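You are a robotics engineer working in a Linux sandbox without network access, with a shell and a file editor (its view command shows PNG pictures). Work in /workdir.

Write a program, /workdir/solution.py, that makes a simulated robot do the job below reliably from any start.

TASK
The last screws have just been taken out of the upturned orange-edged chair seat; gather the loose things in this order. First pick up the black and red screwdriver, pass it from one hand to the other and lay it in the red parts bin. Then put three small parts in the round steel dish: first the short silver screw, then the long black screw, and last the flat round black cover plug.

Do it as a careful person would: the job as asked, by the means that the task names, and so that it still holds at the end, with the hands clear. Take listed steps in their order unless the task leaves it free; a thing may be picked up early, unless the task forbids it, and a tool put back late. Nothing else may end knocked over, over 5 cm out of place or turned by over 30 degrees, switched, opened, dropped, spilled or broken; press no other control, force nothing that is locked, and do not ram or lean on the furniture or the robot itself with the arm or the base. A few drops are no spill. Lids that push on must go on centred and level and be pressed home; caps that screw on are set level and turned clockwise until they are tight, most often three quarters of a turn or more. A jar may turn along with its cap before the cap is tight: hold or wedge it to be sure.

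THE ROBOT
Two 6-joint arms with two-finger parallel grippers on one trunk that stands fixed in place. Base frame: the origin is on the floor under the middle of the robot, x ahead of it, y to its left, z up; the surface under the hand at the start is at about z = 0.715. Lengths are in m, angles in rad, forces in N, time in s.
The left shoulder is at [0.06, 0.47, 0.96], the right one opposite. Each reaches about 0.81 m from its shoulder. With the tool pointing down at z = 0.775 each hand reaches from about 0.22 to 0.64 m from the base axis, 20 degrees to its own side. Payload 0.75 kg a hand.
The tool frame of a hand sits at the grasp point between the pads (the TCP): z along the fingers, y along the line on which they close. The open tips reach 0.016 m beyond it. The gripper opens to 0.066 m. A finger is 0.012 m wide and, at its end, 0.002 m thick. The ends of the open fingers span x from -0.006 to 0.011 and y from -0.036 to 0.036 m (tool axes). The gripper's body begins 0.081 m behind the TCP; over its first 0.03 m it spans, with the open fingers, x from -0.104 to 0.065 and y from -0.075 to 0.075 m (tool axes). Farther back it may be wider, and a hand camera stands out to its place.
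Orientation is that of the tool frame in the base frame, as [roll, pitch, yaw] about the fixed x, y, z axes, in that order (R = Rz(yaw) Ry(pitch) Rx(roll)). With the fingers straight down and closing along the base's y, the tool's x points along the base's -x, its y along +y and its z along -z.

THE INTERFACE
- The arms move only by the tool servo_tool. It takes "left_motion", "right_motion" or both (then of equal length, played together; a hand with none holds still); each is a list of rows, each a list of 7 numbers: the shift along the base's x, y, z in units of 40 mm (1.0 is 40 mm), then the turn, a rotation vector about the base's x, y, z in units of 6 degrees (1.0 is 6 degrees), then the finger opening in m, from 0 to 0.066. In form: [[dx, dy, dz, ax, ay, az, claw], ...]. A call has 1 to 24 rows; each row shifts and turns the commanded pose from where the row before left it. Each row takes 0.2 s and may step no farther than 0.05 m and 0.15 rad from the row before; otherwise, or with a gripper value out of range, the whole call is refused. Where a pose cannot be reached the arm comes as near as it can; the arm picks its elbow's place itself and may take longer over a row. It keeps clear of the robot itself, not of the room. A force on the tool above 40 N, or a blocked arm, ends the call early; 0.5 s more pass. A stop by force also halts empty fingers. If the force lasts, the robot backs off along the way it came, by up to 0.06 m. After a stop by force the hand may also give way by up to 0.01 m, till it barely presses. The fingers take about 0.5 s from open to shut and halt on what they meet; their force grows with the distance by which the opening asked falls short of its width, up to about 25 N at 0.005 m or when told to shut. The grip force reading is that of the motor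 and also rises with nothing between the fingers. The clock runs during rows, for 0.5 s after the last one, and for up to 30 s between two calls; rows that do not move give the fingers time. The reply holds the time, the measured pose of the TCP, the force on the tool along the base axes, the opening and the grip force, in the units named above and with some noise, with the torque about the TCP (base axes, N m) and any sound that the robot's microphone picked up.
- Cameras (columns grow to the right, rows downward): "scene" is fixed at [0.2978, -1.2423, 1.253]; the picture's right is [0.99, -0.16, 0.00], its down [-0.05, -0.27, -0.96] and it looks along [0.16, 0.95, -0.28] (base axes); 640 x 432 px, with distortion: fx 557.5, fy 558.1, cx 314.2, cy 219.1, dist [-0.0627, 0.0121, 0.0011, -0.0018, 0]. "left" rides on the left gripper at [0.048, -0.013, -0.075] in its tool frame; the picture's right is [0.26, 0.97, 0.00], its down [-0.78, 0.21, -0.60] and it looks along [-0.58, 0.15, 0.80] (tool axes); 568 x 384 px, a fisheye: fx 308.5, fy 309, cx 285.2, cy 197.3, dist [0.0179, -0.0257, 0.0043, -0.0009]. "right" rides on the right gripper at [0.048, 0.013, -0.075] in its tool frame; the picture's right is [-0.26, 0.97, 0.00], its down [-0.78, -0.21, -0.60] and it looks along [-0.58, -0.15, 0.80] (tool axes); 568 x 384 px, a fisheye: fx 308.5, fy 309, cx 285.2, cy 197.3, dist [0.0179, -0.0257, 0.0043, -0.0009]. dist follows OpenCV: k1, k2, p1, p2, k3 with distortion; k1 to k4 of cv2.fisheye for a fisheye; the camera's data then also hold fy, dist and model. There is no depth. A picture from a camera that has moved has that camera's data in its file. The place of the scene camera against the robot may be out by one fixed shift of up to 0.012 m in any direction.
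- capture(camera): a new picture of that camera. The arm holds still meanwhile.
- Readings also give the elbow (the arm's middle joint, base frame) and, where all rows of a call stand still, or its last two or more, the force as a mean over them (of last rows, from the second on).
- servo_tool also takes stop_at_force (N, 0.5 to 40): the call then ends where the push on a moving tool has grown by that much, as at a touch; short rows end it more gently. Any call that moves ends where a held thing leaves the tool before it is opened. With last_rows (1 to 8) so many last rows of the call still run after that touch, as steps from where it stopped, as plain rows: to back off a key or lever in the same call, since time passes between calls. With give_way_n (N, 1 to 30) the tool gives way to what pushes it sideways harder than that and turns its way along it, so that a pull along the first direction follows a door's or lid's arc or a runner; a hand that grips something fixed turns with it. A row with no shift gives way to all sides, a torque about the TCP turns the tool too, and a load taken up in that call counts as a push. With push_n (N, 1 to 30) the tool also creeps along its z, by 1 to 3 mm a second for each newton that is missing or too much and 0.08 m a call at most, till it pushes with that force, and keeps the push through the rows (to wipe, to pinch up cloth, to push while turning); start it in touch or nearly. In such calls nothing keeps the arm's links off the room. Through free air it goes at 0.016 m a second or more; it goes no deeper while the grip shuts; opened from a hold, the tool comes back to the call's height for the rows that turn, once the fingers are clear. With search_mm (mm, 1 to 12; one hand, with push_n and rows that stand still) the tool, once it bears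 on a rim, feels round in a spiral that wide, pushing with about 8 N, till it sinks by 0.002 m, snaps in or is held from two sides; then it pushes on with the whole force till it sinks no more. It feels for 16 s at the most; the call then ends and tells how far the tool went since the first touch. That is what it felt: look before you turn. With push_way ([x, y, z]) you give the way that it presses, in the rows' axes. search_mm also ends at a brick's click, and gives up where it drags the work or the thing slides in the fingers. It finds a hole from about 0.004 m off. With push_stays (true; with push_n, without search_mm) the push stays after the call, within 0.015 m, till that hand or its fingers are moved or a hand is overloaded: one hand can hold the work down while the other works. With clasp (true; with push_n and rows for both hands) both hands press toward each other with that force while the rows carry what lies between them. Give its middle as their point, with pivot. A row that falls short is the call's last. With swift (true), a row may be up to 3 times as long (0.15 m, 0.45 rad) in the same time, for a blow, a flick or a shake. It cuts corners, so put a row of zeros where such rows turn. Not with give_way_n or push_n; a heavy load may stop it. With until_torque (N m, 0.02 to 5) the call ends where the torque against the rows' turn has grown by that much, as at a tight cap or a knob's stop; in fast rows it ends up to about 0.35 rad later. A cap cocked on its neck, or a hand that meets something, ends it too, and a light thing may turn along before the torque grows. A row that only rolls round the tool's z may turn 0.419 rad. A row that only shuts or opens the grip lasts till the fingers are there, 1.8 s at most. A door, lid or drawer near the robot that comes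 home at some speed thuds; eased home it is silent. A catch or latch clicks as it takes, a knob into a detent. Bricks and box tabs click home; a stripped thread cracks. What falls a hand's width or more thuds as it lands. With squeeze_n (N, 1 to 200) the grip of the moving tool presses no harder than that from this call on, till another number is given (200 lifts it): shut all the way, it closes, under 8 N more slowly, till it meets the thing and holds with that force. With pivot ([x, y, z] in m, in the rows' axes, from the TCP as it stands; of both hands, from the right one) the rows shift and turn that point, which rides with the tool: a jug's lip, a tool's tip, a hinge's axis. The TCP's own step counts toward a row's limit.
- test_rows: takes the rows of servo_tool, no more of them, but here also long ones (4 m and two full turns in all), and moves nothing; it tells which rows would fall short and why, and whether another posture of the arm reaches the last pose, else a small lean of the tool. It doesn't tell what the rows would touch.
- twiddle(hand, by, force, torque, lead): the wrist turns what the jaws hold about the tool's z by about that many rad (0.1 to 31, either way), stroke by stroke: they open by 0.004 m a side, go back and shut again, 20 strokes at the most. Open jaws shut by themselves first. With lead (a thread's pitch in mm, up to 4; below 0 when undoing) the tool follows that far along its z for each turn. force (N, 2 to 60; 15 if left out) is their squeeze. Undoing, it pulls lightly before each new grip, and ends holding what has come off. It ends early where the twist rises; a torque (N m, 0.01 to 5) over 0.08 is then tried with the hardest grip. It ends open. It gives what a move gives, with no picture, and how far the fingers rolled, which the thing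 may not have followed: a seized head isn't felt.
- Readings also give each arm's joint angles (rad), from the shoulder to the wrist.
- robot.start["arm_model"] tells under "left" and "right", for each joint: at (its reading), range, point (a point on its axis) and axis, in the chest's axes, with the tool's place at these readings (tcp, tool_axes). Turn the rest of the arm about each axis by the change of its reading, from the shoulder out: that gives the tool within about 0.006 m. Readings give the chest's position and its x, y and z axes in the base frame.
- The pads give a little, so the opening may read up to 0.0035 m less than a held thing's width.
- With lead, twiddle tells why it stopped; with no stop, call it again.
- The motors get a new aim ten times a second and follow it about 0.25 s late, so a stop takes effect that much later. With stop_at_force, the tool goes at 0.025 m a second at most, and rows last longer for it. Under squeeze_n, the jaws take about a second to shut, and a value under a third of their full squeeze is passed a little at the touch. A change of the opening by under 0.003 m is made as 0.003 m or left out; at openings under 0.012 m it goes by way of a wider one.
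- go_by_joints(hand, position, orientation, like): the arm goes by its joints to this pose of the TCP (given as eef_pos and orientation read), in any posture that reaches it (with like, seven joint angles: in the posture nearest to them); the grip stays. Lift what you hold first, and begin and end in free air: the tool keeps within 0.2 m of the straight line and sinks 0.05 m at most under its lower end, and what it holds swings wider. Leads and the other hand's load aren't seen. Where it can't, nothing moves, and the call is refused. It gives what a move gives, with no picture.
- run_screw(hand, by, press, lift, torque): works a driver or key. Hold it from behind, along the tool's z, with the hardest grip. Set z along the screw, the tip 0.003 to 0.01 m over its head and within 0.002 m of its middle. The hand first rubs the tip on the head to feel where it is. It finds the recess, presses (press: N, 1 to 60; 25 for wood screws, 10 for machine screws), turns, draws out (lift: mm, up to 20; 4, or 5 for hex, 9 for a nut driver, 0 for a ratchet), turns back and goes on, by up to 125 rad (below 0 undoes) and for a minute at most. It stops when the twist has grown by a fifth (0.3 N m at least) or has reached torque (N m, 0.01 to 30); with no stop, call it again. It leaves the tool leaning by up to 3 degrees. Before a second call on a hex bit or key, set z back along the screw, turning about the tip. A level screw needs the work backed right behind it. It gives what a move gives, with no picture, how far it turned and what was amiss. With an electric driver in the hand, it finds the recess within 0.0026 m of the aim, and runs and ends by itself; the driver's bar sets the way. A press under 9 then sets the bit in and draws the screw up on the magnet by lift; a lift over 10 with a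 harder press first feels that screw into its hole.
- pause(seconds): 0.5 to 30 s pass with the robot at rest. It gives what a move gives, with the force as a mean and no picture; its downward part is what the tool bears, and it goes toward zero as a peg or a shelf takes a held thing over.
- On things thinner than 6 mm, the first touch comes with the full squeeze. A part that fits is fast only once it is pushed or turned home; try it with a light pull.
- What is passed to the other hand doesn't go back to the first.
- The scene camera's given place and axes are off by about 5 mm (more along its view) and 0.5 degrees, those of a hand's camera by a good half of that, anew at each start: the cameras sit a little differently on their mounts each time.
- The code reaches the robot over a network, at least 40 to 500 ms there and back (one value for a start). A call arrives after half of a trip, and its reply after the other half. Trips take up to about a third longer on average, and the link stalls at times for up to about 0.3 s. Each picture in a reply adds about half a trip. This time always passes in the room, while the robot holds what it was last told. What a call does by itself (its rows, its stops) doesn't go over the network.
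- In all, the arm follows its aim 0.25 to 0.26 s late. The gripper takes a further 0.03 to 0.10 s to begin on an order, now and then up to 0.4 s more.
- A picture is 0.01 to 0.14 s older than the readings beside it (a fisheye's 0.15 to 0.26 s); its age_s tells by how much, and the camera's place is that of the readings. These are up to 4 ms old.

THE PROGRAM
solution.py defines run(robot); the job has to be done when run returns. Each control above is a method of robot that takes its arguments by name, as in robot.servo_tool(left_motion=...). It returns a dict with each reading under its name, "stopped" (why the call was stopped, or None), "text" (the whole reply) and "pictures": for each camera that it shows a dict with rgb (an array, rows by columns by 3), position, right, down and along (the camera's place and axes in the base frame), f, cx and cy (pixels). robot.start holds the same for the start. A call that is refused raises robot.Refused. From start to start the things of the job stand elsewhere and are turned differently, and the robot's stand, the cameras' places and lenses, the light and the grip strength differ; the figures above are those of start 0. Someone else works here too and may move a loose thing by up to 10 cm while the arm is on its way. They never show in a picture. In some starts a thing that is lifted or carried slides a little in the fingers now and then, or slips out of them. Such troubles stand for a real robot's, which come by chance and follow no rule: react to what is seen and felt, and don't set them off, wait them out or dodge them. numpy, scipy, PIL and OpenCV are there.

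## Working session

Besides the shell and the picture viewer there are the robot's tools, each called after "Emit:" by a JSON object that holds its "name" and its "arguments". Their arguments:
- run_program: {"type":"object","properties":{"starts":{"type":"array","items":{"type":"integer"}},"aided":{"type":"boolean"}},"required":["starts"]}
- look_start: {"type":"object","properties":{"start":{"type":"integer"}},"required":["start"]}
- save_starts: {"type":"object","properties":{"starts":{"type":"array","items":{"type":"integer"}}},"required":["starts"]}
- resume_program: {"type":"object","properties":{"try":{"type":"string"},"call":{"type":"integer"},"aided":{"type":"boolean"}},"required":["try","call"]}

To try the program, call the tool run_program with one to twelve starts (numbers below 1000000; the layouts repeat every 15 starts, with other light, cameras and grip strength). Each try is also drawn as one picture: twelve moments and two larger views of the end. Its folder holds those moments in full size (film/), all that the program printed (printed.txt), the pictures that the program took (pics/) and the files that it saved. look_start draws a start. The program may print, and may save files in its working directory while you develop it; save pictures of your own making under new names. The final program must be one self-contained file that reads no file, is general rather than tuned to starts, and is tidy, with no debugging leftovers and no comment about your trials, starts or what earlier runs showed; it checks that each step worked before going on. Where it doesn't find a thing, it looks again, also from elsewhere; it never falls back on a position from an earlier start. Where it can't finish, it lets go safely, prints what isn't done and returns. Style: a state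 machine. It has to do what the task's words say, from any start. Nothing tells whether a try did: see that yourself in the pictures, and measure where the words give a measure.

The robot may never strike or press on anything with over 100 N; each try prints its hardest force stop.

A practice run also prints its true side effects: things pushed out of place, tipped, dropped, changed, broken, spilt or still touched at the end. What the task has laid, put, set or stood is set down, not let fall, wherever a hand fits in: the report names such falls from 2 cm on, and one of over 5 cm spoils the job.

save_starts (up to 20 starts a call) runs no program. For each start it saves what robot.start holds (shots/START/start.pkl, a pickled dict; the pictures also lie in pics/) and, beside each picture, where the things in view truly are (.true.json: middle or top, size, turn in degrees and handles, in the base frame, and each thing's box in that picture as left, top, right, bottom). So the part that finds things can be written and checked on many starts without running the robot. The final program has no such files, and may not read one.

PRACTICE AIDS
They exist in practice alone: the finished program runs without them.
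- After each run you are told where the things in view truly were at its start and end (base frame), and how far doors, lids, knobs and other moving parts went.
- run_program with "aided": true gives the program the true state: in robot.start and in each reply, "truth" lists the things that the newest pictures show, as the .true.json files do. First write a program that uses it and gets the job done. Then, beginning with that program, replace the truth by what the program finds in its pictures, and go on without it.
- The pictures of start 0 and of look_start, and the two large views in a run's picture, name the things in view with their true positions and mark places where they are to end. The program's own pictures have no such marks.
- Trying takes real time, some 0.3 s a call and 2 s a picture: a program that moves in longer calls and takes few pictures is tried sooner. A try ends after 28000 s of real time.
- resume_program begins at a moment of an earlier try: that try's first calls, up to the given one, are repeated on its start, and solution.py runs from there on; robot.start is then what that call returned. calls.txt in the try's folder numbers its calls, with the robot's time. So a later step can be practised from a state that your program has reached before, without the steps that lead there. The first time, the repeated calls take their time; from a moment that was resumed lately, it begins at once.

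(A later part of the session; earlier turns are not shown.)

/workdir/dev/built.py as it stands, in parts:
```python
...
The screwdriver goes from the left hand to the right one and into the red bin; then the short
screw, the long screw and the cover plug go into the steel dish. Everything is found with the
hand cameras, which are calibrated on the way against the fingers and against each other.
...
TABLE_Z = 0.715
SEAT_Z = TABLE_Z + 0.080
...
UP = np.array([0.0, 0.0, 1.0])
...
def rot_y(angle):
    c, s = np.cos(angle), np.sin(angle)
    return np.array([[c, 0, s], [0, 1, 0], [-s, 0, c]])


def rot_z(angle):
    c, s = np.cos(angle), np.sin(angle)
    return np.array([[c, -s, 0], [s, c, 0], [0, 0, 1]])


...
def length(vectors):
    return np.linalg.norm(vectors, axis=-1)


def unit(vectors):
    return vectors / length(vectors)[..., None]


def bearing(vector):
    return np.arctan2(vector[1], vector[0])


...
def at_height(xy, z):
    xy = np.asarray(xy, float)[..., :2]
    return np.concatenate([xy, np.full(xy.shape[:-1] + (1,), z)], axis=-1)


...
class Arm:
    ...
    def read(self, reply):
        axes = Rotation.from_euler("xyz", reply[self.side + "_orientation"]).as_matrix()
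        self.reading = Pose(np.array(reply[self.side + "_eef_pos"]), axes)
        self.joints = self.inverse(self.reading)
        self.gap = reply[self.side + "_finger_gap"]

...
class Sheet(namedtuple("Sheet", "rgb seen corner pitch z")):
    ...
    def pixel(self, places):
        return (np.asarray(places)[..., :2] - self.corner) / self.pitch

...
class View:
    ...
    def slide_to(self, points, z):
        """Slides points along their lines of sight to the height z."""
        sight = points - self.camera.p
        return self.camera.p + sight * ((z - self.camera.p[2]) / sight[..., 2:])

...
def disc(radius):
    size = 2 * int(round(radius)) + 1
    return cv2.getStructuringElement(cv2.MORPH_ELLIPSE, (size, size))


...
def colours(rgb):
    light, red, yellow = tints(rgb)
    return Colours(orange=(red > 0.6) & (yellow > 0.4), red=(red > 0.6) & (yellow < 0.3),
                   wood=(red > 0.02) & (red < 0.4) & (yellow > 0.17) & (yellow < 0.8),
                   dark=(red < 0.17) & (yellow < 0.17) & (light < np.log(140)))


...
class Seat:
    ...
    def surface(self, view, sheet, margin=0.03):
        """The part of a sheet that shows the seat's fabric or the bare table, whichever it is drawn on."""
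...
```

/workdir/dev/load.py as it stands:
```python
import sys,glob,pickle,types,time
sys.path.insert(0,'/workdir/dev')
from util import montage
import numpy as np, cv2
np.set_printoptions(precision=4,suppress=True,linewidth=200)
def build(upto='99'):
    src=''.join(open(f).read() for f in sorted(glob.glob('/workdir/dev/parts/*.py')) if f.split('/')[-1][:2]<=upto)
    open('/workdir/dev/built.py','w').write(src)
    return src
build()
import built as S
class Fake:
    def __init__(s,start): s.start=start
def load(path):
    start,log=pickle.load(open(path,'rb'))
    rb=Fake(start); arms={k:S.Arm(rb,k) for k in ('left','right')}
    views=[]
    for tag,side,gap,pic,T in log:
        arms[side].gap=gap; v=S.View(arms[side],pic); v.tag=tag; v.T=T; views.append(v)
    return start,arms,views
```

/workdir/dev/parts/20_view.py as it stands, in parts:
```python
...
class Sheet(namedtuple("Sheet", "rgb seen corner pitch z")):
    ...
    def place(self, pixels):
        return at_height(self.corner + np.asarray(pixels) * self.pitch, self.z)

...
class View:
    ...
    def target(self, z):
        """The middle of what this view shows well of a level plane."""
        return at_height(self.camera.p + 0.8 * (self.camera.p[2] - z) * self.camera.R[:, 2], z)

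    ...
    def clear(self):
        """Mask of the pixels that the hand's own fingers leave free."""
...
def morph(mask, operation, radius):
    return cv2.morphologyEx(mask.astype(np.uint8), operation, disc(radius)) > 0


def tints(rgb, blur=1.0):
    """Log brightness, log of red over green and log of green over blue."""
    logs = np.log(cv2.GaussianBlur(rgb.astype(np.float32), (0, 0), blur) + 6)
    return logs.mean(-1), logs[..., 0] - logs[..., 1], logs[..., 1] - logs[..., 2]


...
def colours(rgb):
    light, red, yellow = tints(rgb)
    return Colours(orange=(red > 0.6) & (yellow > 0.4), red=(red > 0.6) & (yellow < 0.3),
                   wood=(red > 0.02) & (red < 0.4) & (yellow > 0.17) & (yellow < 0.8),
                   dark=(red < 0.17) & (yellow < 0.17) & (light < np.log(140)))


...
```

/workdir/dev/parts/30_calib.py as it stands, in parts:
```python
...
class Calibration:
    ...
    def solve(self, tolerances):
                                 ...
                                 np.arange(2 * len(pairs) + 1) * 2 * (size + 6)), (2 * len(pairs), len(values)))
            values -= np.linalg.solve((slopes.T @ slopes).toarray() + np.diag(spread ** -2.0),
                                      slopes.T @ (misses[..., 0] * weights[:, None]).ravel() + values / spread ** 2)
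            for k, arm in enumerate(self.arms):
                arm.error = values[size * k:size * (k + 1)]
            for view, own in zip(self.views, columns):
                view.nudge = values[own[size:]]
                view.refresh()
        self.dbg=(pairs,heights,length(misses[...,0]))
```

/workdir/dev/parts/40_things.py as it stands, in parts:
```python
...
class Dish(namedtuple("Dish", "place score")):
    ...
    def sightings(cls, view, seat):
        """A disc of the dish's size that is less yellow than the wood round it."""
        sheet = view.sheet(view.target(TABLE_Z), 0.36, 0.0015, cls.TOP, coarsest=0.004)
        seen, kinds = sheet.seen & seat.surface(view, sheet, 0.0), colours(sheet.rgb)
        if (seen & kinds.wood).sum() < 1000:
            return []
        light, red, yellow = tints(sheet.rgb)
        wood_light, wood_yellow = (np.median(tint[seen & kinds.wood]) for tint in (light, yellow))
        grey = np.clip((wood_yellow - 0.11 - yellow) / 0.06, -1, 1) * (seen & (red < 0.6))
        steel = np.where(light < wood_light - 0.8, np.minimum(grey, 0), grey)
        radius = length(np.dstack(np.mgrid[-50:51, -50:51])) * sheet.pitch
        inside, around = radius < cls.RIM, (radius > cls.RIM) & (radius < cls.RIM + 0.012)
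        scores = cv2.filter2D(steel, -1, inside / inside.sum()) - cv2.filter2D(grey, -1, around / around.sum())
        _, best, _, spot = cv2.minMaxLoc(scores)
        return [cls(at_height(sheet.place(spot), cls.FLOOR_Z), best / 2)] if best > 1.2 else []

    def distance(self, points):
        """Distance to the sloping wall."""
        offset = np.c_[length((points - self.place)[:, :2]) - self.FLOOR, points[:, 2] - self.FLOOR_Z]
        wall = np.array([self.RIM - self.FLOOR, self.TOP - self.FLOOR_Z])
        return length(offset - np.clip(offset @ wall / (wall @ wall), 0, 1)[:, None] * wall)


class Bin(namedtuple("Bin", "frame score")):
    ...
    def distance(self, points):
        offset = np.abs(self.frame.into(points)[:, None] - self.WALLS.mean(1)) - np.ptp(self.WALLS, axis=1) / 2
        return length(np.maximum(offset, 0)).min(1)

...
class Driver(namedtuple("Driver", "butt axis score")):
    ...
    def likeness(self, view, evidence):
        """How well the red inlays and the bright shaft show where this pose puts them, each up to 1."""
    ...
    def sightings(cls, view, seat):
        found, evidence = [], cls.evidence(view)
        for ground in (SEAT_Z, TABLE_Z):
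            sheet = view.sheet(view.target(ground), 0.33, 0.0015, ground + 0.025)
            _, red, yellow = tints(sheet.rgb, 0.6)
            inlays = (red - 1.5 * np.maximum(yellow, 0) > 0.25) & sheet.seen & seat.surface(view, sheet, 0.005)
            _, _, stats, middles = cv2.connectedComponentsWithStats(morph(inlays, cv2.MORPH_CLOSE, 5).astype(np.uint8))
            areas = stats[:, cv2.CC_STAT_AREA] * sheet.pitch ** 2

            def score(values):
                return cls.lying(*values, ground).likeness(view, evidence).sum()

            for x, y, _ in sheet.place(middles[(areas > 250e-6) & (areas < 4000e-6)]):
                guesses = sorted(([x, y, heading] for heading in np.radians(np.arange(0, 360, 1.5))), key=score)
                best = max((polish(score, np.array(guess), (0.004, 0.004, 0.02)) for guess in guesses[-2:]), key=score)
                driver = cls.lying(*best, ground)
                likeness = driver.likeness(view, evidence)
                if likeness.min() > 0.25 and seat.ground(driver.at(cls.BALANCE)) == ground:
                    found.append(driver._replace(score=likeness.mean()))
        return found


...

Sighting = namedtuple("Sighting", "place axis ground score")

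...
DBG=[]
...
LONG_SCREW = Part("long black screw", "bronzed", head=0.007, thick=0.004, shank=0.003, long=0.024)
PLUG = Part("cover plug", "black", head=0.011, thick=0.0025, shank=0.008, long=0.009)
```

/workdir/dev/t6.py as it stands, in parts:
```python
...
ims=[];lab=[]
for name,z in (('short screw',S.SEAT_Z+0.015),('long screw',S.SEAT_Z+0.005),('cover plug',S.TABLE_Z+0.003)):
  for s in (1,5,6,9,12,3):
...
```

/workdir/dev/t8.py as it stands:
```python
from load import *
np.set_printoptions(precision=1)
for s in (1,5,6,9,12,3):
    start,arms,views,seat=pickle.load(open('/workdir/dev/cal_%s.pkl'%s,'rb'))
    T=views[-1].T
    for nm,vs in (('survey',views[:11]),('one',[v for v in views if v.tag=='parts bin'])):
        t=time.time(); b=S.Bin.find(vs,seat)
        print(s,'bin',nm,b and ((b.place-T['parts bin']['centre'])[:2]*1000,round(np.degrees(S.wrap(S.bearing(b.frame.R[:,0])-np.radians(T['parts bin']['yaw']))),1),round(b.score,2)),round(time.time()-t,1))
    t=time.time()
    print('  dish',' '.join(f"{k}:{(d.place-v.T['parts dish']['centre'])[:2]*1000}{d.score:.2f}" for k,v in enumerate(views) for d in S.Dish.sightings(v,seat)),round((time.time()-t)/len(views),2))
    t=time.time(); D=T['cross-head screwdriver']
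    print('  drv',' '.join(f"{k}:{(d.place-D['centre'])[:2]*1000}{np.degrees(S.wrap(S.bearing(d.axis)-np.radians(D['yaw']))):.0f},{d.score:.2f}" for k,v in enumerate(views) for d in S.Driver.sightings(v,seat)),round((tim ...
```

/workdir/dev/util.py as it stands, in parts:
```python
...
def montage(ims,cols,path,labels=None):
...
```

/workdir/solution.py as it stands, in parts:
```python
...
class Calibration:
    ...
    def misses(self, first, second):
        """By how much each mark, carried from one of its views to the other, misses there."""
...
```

View /workdir/dev/m.png

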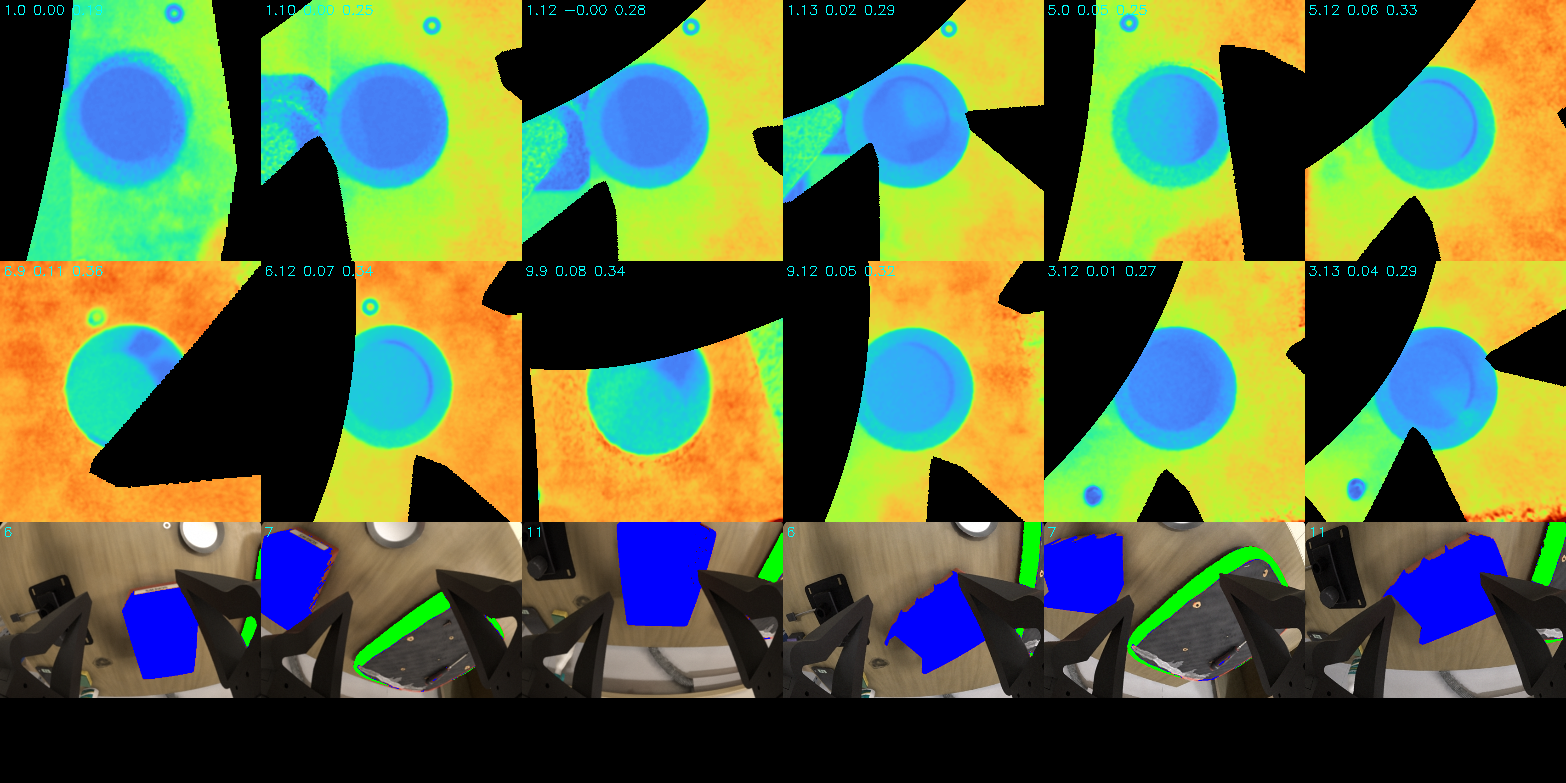

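```bash
cd /workdir/dev && python - <<'EOF'
p='/workdir/dev/parts/40_things.py'; s=open(p).read()
a=s.index('        """A disc of the dish'); b=s.index('    def distance(self, points):\n        """Distance to the sloping')
s=s[:a]+'''        """A circle of the rim's size across which grey steel gives way to yellow wood."""
        sheet = view.sheet(view.target(TABLE_Z), 0.36, 0.0015, cls.TOP, coarsest=0.004)
        _, red, yellow = tints(sheet.rgb, 1.3)
        seen = morph(sheet.seen & seat.surface(view, sheet, 0.0) & (red < 0.6), cv2.MORPH_ERODE, 2)
        slopes = np.dstack(np.gradient(yellow))
        slopes *= (seen / np.hypot(length(slopes), 0.015))[..., None]
        offsets = np.dstack(np.mgrid[-45:46, -45:46]) * sheet.pitch
        ring = np.exp(-((length(offsets) - cls.RIM) / sheet.pitch) ** 2)
        scores = sum(cv2.filter2D(slopes[..., k], -1, ring * offsets[..., k] / cls.RIM / ring.sum()) for k in (0, 1))
        _, best, _, spot = cv2.minMaxLoc(scores)
        return [cls(at_height(sheet.place(spot), cls.FLOOR_Z), best)] if best > 0.35 else []

'''+s[b:]
s=s.replace("if likeness.min() > 0.25 and","if likeness.min() > 0.35 and likeness.mean() > 0.6 and")
open(p,'w').write(s)
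p='/workdir/dev/parts/20_view.py'; s=open(p).read()
s=s.replace("red=(red > 0.6) & (yellow < 0.3)","red=(red > 0.38) & (yellow < 0.36)")
open(p,'w').write(s)
EOF
sed -i 's/^    print(.  drv/    if 0: print(\x27  drv/' t8.py; python t8.py
cat > t10.py <<'EOF'
from load import *
np.set_printoptions(precision=1)
ims=[];lab=[]
for part,name in ((S.SHORT_SCREW,'short screw'),(S.LONG_SCREW,'long screw'),(S.PLUG,'cover plug')):
  good=[];bad=[]; t=time.time(); n=0
  for s in (1,5,6,9,12,3):
    start,arms,views,seat=pickle.load(open('/workdir/dev/cal_%s.pkl'%s,'rb'))
    row=[]
    for k,v in enumerate(views):
        c=np.array(views[-1].T[name]['centre'] if name not in v.T else v.T[name]['centre'])
        if part is S.LONG_SCREW: c[0]-=0.01
        S.DBG.clear(); part.sightings(v,seat); n+=1
        for f,im,w,tint in S.DBG:
            e=(f.place-c)[:2]*1000
            (good if S.length(e)<16 else bad).append((f.score,s,k,im,w,tint,f))
            if S.length(e)<16: row.append(f"{k}:{e[0]:.0f},{e[1]:.0f}|{'UD'[int(f.axis[2]<0)] if abs(f.axis[2])>.9 else round(np.degrees(S.bearing(f.axis)))}|{f.score*100:.0f}")
    print(name,s,' '.join(row))
  print('time',(time.time()-t)/n,'tints',np.percentile([g[5] for g in good],[0,10,50,90,100],axis=0).T.round(2).tolist())
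  bad.sort(key=lambda b:-b[0]); print('bad>0.6',sum(b[0]>0.6 for b in bad))
  pickle.dump((good,bad),open(f'/workdir/dev/gb_{name[:2]}.pkl','wb'))
  bad=[b for b in bad if b[0]>0.55]; bad=bad[::len(bad)//45+1]; 
  for b in bad:
      im=np.hstack([b[3],np.dstack([(b[4]*255).astype(np.uint8)]*3)]); cv2.putText(im,'%.2f %.2f %.2f'%tuple(b[5]),(2,80),0,0.4,(255,255,0),1)
      ims.append(im); lab.append(f'{b[1]}.{b[2]} {b[0]:.2f}')
  while len(ims)%9: ims.append(ims[-1]*0); lab.append('')
montage(ims,9,'/workdir/dev/m.png',lab)
EOF
python t10.py
```

```text
1 bin survey (array([ 1.1, -8.4]), np.float64(-0.8), np.float64(0.85)) 0.7
1 bin one (array([-7.3, -8. ]), np.float64(-0.2), np.float64(0.96)) 0.1
  dish 0:[-4.8 -5.9]0.69 4:[-2.  -3.5]0.40 9:[-3.3 -3.2]0.59 10:[-4.7 -4.8]0.69 12:[-3.9 -3.5]0.64 13:[-2.8 -4.5]0.50 14:[-4.7 -1.7]0.36 17:[-4.5 -5.1]0.43 23:[-1.5 -0.6]0.44 24:[-2.1 -0.4]0.36 0.06
5 bin survey (array([ 1.6, -5.2]), np.float64(-0.6), np.float64(0.86)) 0.8
5 bin one (array([-3.1, -3.5]), np.float64(0.1), np.float64(0.97)) 0.1
  dish 0:[-1.4 -3.7]0.67 9:[-2.5 -0.4]0.70 10:[-2.3 -1.9]0.92 12:[ 0.2 -1.9]0.70 13:[-1.3 -2.8]0.59 14:[-0.6  0.4]0.39 17:[-3.  -4.2]0.66 0.06
6 bin survey (array([ 3.6, -5.8]), np.float64(-1.1), np.float64(0.84)) 0.8
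6 bin one (array([-5.1, -5.4]), np.float64(-0.8), np.float64(0.99)) 0.1
  dish 3:[-0.8 -2. ]0.89 4:[-3.3 -2.8]0.62 5:[-4.   1.8]0.74 6:[ 1.1 -6. ]0.49 7:[ 1.4 -4. ]0.43 8:[ 1.2 -4.5]0.37 9:[-4.6 -3.7]0.55 10:[-3.1 -3.2]0.50 12:[ 0.  -4.3]0.67 13:[-0.9 -4.7]0.58 14:[-4.3 -3.4]0.67 17:[-1.  -7.2]0.71 18:[ 0.1 -6.5]0.50 19:[ 0.5 -7.1]0.37 20:[ 3.3 -2.6]0.57 21:[ 1.5 -0.8]0.53 22:[0.7 0.4]0.51 0.06
9 bin survey (array([ 1.6, -6.7]), np.float64(0.4), np.float64(0.85)) 0.8
9 bin one (array([ 1.6, -3.2]), np.float64(0.0), np.float64(0.95)) 0.1
  dish 0:[-1.8 -4.3]0.70 9:[-3.9  3.3]0.57 10:[-3.2 -1.1]0.89 12:[-0.9 -1.6]0.73 13:[-0.8 -2.4]0.60 14:[-5.3 -1.6]0.69 15:[-6.4  0.5]0.43 16:[-3.5  1.1]0.46 28:[-0.7 -3.6]0.36 0.06
12 bin survey (array([5.7, 1.6]), np.float64(-0.6), np.float64(0.86)) 0.9
12 bin one (array([5.2, 3.9]), np.float64(0.5), np.float64(0.95)) 0.1
  dish 0:[ 0.2 -0.6]0.46 3:[4.7 4.5]0.56 4:[3.9 5.9]0.43 9:[0.8 3.8]0.89 10:[2.  1.1]0.72 12:[3.5 1.7]0.77 13:[3.3 2.1]0.61 17:[0.2 1.3]0.70 18:[0.1 2.3]0.51 19:[-1.9  1.7]0.40 0.06
3 bin survey (array([ 6.7, -5.7]), np.float64(0.3), np.float64(0.85)) 0.8
3 bin one (array([ 3.9, -0.8]), np.float64(-0.4), np.float64(0.94)) 0.1
  dish 1:[272.4 645.5]0.35 3:[ 2.2 -1.3]0.63 4:[-2.3 -1.8]0.65 5:[0.1 2. ]0.39 6:[ 143.9 -505.2]0.39 9:[-1.4 -2.2]0.90 10:[-1.7 -3.3]0.69 11:[ 153.1 -420. ]0.35 12:[ 1.2 -2.2]0.71 13:[ 1.2 -2.9]0.59 14:[ 0.8 -1.7]0.54 15:[-0.9  0.4]0.36 17:[-3.1 -7.4]0.57 0.06
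short screw 1 5:-3,-3|D|75 20:-0,4|70|70 21:1,7|-120|68 26:1,-5|U|78 27:1,-6|U|77 28:1,-6|U|68
short screw 5 4:5,0|U|76 5:4,-9|110|72 9:-0,-2|D|76 14:8,4|-150|69 23:2,4|U|78 24:2,2|70|77 25:3,2|90|73 29:4,-3|U|77 30:5,-4|U|74 31:5,-4|U|72
short screw 6 2:4,-5|U|81 3:1,-4|D|80 23:4,-5|U|79 24:4,-5|U|79 25:5,-6|U|76
short screw 9 3:-1,-5|U|71 8:3,1|U|83 9:-1,-0|D|85 23:1,3|U|80 24:3,4|U|77 25:1,2|50|79 29:3,-1|U|77 30:4,-2|U|72 31:-1,-0|D|81
short screw 12 1:2,-1|U|72 4:3,6|70|75 5:4,-1|U|74 8:2,9|100|75 20:1,11|90|70 26:4,1|U|78 27:4,0|U|75 28:5,-1|U|77
short screw 3 4:1,-2|D|80 5:6,-7|130|73 8:4,3|70|72 20:4,6|-110|70 21:4,7|-110|70 26:3,-3|U|80 27:4,-3|U|78 28:5,-3|U|70
time 0.23157898218203812 tints [[0.59, 0.6, 0.66, 0.72, 0.75], [-0.02, -0.0, 0.0, 0.01, 0.01], [0.01, 0.02, 0.02, 0.03, 0.04]]
bad>0.6 117
long screw 1 3:-2,-4|0|83 4:1,-4|U|88 8:-3,-5|0|88 9:-3,-4|0|89 21:-3,-5|0|83 22:-4,-7|10|78 23:-3,-4|0|86 24:-2,-4|0|86 25:-3,-4|0|80
long screw 5 4:0,-3|0|87 7:1,-6|10|81 9:1,-3|0|88 10:1,-3|0|87 20:1,-4|0|86 21:1,-3|0|81 22:0,-4|0|83 26:1,-2|0|83 27:-1,-3|0|78 28:-1,-3|0|81
long screw 6 2:0,-4|0|85 3:0,-5|0|86 8:1,-5|0|87 20:1,-5|0|86 21:1,-5|0|86 22:1,-5|0|80
long screw 9 3:-0,3|-10|84 6:1,-5|10|82 7:-1,-1|0|84 8:-0,-1|0|85 10:-0,-1|0|86 20:-0,-2|0|85 21:-0,-1|0|82 22:-0,-2|0|83
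long screw 12 4:2,2|0|84 5:2,5|-10|85 9:2,2|0|87 14:2,1|0|83 15:-2,-2|10|74 20:2,1|0|84 21:3,-0|10|63 22:3,-2|10|71 23:2,2|0|86 24:2,2|0|80 25:3,2|0|82 26:3,3|0|85 27:2,5|-10|85
long screw 3 3:4,-0|-10|76 4:1,-2|0|87 8:1,-3|0|87 9:2,-3|0|89 14:1,-3|0|85 20:2,-3|0|86 21:1,-3|0|86 22:1,-4|0|85 23:2,-2|0|86 24:2,-3|0|80 25:1,-2|0|80
time 0.24565596335973494 tints [[-0.75, -0.59, -0.44, -0.29, -0.22], [0.08, 0.09, 0.11, 0.12, 0.14], [0.06, 0.07, 0.08, 0.09, 0.11]]
bad>0.6 182
cover plug 1 9:-4,-3|U|77 14:-5,-3|U|84 15:-5,-3|U|90 16:-6,-3|U|62
cover plug 5 9:-1,-2|U|85 10:-0,-2|U|78 14:-1,-1|U|87 15:-1,-2|U|90 16:-1,-2|U|89 29:-1,-2|U|72 30:-1,-2|U|83 31:-0,-2|U|82
cover plug 6 9:-1,-4|U|87 10:-1,-3|U|81 14:-1,-3|U|87 15:-1,-3|U|91
cover plug 9 0:-3,-0|U|67 10:-3,-0|U|83 14:-2,-1|U|87 15:-3,-1|U|91 16:-2,-0|U|92 17:-3,-1|U|72
cover plug 12 5:1,2|U|73 14:1,2|U|75 15:2,2|U|84 16:2,2|U|85 26:1,1|U|83 27:1,1|U|83 28:1,1|U|81
cover plug 3 9:0,-2|U|89 10:0,-2|U|84 12:0,-2|U|84 13:1,-3|U|86 14:0,-2|U|89 15:1,-2|U|89 16:0,-2|U|86 28:0,-3|U|79
time 0.17950519904112205 tints [[-0.8, -0.71, -0.6, -0.46, -0.22], [-0.29, -0.09, -0.06, -0.05, -0.05], [-0.26, -0.25, -0.22, -0.19, -0.16]]
bad>0.6 200
```

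View /workdir/dev/m.png

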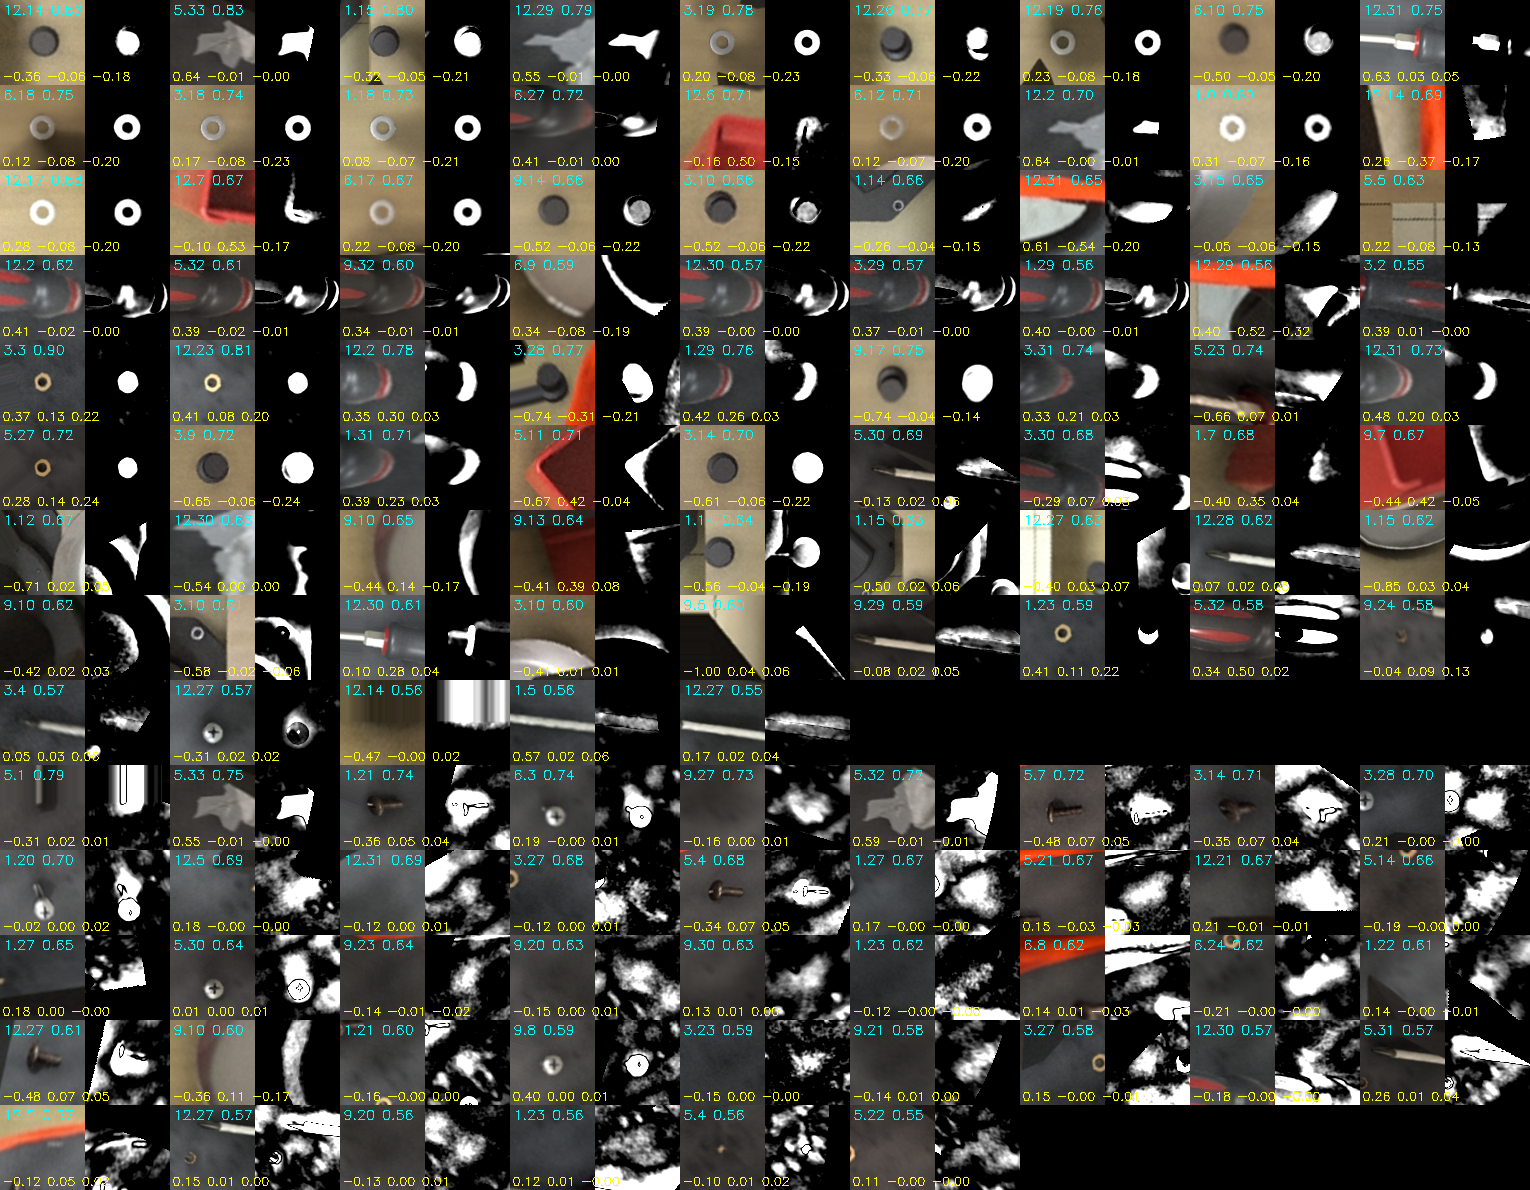

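```bash
cd /workdir/dev && python - <<'EOF'
p='/workdir/dev/parts/40_things.py'; s=open(p).read()
s=s.replace("if best > 0.35 else []","if best > 0.45 else []")
a=s.index('Sighting = namedtuple')
s=s[:a]+'''class Sighting(namedtuple("Sighting", "places axes scores ground")):
    """A small part as seen: its place, its axis and a score for each way that it might rest."""

    @property
    def score(self):
        return self.scores.max()

    @property
    def place(self):
        return self.places[self.scores.argmax()]

    @property
    def axis(self):
        return self.axes[self.scores.argmax()]

    def joined(self, other):
        """Two views agree on the place only for the right way of resting."""
        discord = (length(self.places - other.places) / 0.008) ** 2
        return self._replace(places=(self.places + other.places) / 2, scores=(self.scores + other.scores) / 2 - discord)


class Part(namedtuple("Part", "name finish head thick shank long")):
    """A round head (radius, thickness) with a shank (radius) that ends `long` from the head's top.

    Its place is the middle of the head, and its axis points from there along the shank.
    """

    # Least and most by which a finish differs from the ground in brightness, redness and yellowness.
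    TINTS = {("silver", SEAT_Z): [(0.3, -0.07, -0.07), (1.5, 0.07, 0.1)],
             ("bronzed", SEAT_Z): [(-1.2, 0.05, 0.03), (-0.05, 0.22, 0.17)],
             ("silver", TABLE_Z): [(-0.35, -0.15, -0.35), (0.8, 0.03, -0.08)],
             ("bronzed", TABLE_Z): [(-1.8, -0.03, -0.3), (-0.4, 0.15, 0.0)],
             ("black", TABLE_Z): [(-1.4, -0.15, -0.4), (-0.15, 0.0, -0.1)]}
    HALF, REACH = 42, 20

    def postures(self):
        """The ways it can rest: the height of its place, and its axis."""
        yield self.thick / 2, UP
        yield self.long - self.thick / 2, -UP
        if self.long > 2 * self.head:
            dip = np.arctan2(self.head - self.shank, self.long - self.thick)
            for heading in np.radians(np.arange(0, 360, 10)):
                yield self.head * np.cos(dip), (rot_z(heading) @ rot_y(dip))[:, 0]

    def silhouette(self, view, sheet, place, axis):
        across = unit(np.cross(axis, [0.6, 0.0, 0.8] if abs(axis[2]) > 0.9 else UP))
        angles = np.linspace(0, 2 * np.pi, 20, endpoint=False)
        ring = np.outer(np.cos(angles), across) + np.outer(np.sin(angles), np.cross(axis, across))
        mask = np.zeros((2 * self.HALF + 1,) * 2, np.uint8)
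        for radius, end in ((self.head, self.thick / 2), (self.shank, self.long - self.thick / 2)):
            points = np.vstack([place + radius * ring + along * axis for along in (-self.thick / 4, end)])
            pixels = sheet.pixel(view.slide_to(points, sheet.z)) - sheet.pixel(view.slide_to(place, sheet.z))
            cv2.fillConvexPoly(mask, cv2.convexHull(((pixels + self.HALF) * 16).astype(np.int32)), 1, shift=4)
        return cv2.GaussianBlur(mask.astype(np.float32), (0, 0), 0.7)

    def evidence(self, difference, ground):
        """How much each pixel looks like this part rather than like the ground, from 0 to 1."""
        light, red, yellow = difference
        if ground == SEAT_Z and self.finish == "silver":
            likeness = (light - 0.1) / 0.25
        elif ground == SEAT_Z:
            likeness = np.maximum((red + yellow - 0.04) / 0.1, (-light - 0.25) / 0.35)
        elif self.finish == "bronzed":
            likeness = (-light - 0.25) / 0.3
        else:
            likeness = (-yellow - 0.05) / 0.1
        return np.clip(likeness, 0, 1).astype(np.float32)

    def sightings(self, view, seat):
        found = []
        for ground in (z for z in (SEAT_Z, TABLE_Z) if (self.finish, z) in self.TINTS):
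            sheet = view.sheet(view.target(ground), 0.26, 0.0007, ground + 0.006, coarsest=0.002)
            small = cv2.medianBlur(cv2.resize(sheet.rgb, None, fx=0.25, fy=0.25, interpolation=cv2.INTER_AREA), 21)
            difference = np.subtract(tints(sheet.rgb, 0.7), tints(cv2.resize(small, sheet.seen.shape)))
            blobs = morph(morph(self.evidence(difference, ground) > 0.5, cv2.MORPH_CLOSE, 2),
                          cv2.MORPH_OPEN, 0.6 * self.shank / sheet.pitch)
            usable = morph(sheet.seen, cv2.MORPH_ERODE, 14) & seat.surface(view, sheet, 0.004)
            _, _, stats, middles = cv2.connectedComponentsWithStats(blobs.astype(np.uint8))
            sizes = stats[:, cv2.CC_STAT_AREA] * sheet.pitch ** 2 / (np.pi * self.head ** 2)
            found += [self.examine(view, sheet, middle, ground) for middle in middles[(sizes > 0.35) & (sizes < 4)]
                      if usable[int(middle[1]), int(middle[0])]]
        return [sighting for sighting in found if sighting and sighting.score > 0.66]

    def examine(self, view, sheet, middle, ground):
        """Tests one blob for the right surroundings, tint and shape."""
        half = self.HALF + self.REACH
        window = cv2.getRectSubPix(sheet.rgb, (2 * half + 1,) * 2, tuple(middle))
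        radius = length(np.dstack(np.mgrid[-half:half + 1, -half:half + 1])) * sheet.pitch
        around, kinds = np.abs(radius - 0.022) < 0.005, colours(window)
        bare = around & (kinds.dark if ground == SEAT_Z else kinds.wood)
        if bare.sum() < 0.45 * around.sum():
            return None
        tint = np.array(tints(window, 0.7))
        difference = tint - np.median(tint[:, bare], axis=1)[:, None, None]
        evidence = self.evidence(difference, ground) * ((radius < 0.024) & (tint[1] < 0.4))
        mean = (difference * evidence).sum((1, 2)) / (evidence.sum() + 1)
        least, most = self.TINTS[self.finish, ground]
        is_ring = evidence[radius < 0.003].mean() < evidence[np.abs(radius - 0.0068) < 0.001].mean() - 0.3
        if is_ring or (mean < least).any() or (mean > most).any():
            return None
        evidence, fits = cv2.morphologyEx(evidence, cv2.MORPH_CLOSE, disc(3)), []
        for height, axis in self.postures():
            mask = self.silhouette(view, sheet, view.slide_to(sheet.place(middle), ground + height), axis)
            _, shared, _, spot = cv2.minMaxLoc(cv2.matchTemplate(evidence, mask, cv2.TM_CCORR))
            fits.append((view.slide_to(sheet.place(middle + spot - self.REACH), ground + height), axis,
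                         2 * shared / ((mask ** 2).sum() + (evidence ** 2).sum())))
        DBG.append((Sighting(*map(np.array, zip(*fits)), ground), window[20:-20,20:-20], evidence[20:-20,20:-20], mean))  #DBG
        return Sighting(*map(np.array, zip(*fits)), ground)


DBG=[]  #DBG
SHORT_SCREW = Part("short silver screw", "silver", head=0.0065, thick=0.004, shank=0.0028, long=0.016)
LONG_SCREW = Part("long black screw", "bronzed", head=0.007, thick=0.004, shank=0.003, long=0.024)
PLUG = Part("cover plug", "black", head=0.011, thick=0.0025, shank=0.008, long=0.009)
'''
open(p,'w').write(s)
p='/workdir/dev/parts/30_calib.py'; s=open(p).read()
s=s.replace("length(misses[...,0]))\n","length(misses[...,0]))  #DBG\n"); open(p,'w').write(s)
EOF
python t10.py | cut -c1-330
```

```text
short screw 1 5:-3,-4|D|94 20:0,6|80|85 21:0,6|60|81 26:-0,-5|U|96 27:1,-6|U|95 28:1,-5|U|92
short screw 5 4:5,0|U|93 5:4,-9|110|90 9:0,-2|D|90 14:8,4|-140|84 23:0,-2|D|66 24:2,2|60|83 25:4,3|100|80 29:4,-3|U|97 30:4,-4|U|95 31:5,-4|U|86
short screw 6 2:3,-6|U|98 3:1,-4|D|94 4:9,1|-150|97 23:4,-5|U|98 24:4,-5|U|97 25:5,-6|U|95
short screw 9 8:-1,0|D|90 9:-1,-0|D|97 10:5,7|-130|89 23:1,3|U|95 24:-1,-0|D|90 25:-1,-1|D|69 29:3,-1|U|95 30:-1,0|D|80 31:-2,1|D|52
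short screw 12 1:2,-1|U|90 4:3,7|70|89 5:4,-1|U|93 8:1,10|90|88 14:1,2|D|87 20:1,12|90|85 21:1,13|70|82 26:4,0|U|96 27:4,0|U|89 28:1,2|D|67
short screw 3 4:1,-2|D|87 5:6,-8|130|91 8:4,3|50|88 9:9,4|-140|91 20:4,5|70|85 26:4,-3|U|98 27:4,-3|U|97 28:5,-3|U|93
time 0.18509581516950557 tints [[0.38, 0.45, 0.57, 0.63, 0.67], [-0.02, -0.01, 0.0, 0.01, 0.01], [-0.01, 0.01, 0.02, 0.03, 0.03]]
bad>0.6 22
long screw 1 4:1,-4|U|95 5:-3,-4|0|95 8:-2,-4|0|96 9:-2,-5|0|96 14:-4,-5|0|94 21:-2,-5|0|92 22:-4,-7|10|89 23:-3,-4|0|94 24:-2,-4|0|94 25:-3,-5|0|80
long screw 5 4:0,-3|0|95 7:0,-6|10|90 9:1,-2|0|97 10:1,-3|0|95 20:1,-3|0|95 21:1,-3|0|90 22:1,-3|0|80 26:1,-3|0|88 27:0,-3|0|84 28:-1,-3|0|95
long screw 6 2:1,-4|0|94 3:1,-5|0|96 4:1,-5|0|97 7:2,-8|10|93 8:1,-6|0|96 20:1,-5|0|95 21:1,-5|0|95 22:1,-5|0|79
long screw 9 3:-1,2|-10|91 6:1,-5|10|92 7:-1,-2|0|93 8:-0,-1|0|94 10:-0,-1|0|96 14:0,-3|10|96 20:-0,-2|0|93 21:0,-2|10|90 22:1,-2|10|74 28:-3,-1|0|93
long screw 12 1:5,4|-50|71 4:2,2|0|93 5:3,5|-10|92 7:2,1|0|92 9:2,2|0|95 20:2,1|0|90 23:2,2|0|93 24:2,2|0|79 26:2,3|0|92 27:2,5|-10|91
long screw 3 4:1,-2|0|95 8:2,-3|0|96 9:2,-3|0|97 10:2,-5|10|95 14:1,-3|0|93 21:2,-3|0|94 22:1,-3|0|92 23:1,-3|0|94 24:3,-2|-10|81 25:4,2|D|74
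time 0.18070919941633176 tints [[-0.85, -0.58, -0.44, -0.29, -0.22], [0.06, 0.08, 0.11, 0.12, 0.13], [0.03, 0.06, 0.08, 0.09, 0.1]]
bad>0.6 50
cover plug 1 5:-7,-4|U|94 14:-6,-3|U|88 15:-5,-3|U|98 17:-7,1|U|81
cover plug 5 9:-0,-1|U|95 10:-0,-1|U|91 14:-1,-1|U|96 15:-1,-1|U|98 16:-0,-2|U|98 30:-1,-2|U|96 31:-1,-2|U|96
cover plug 6 9:-1,-3|U|97 10:-1,-2|U|94 14:-1,-3|U|98 15:-1,-3|U|99
cover plug 9 0:-3,-0|U|85 10:-3,-1|U|94 14:-3,-0|U|96 15:-3,-0|U|99 16:-2,-0|U|99 17:-3,0|U|89
cover plug 12 5:1,2|U|95 14:0,2|U|94 15:1,2|U|98 16:1,2|U|98 26:1,2|U|96 27:1,1|U|96 28:1,1|U|96
cover plug 3 9:0,-2|U|98 10:-0,-2|U|95 12:-0,-2|U|95 13:1,-3|U|96 14:-0,-2|U|98 15:1,-2|U|98 16:1,-2|U|98 17:0,-1|U|92
time 0.08524240713853103 tints [[-0.9, -0.79, -0.66, -0.57, -0.35], [-0.06, -0.06, -0.05, -0.04, -0.02], [-0.24, -0.23, -0.21, -0.18, -0.16]]
bad>0.6 21
```

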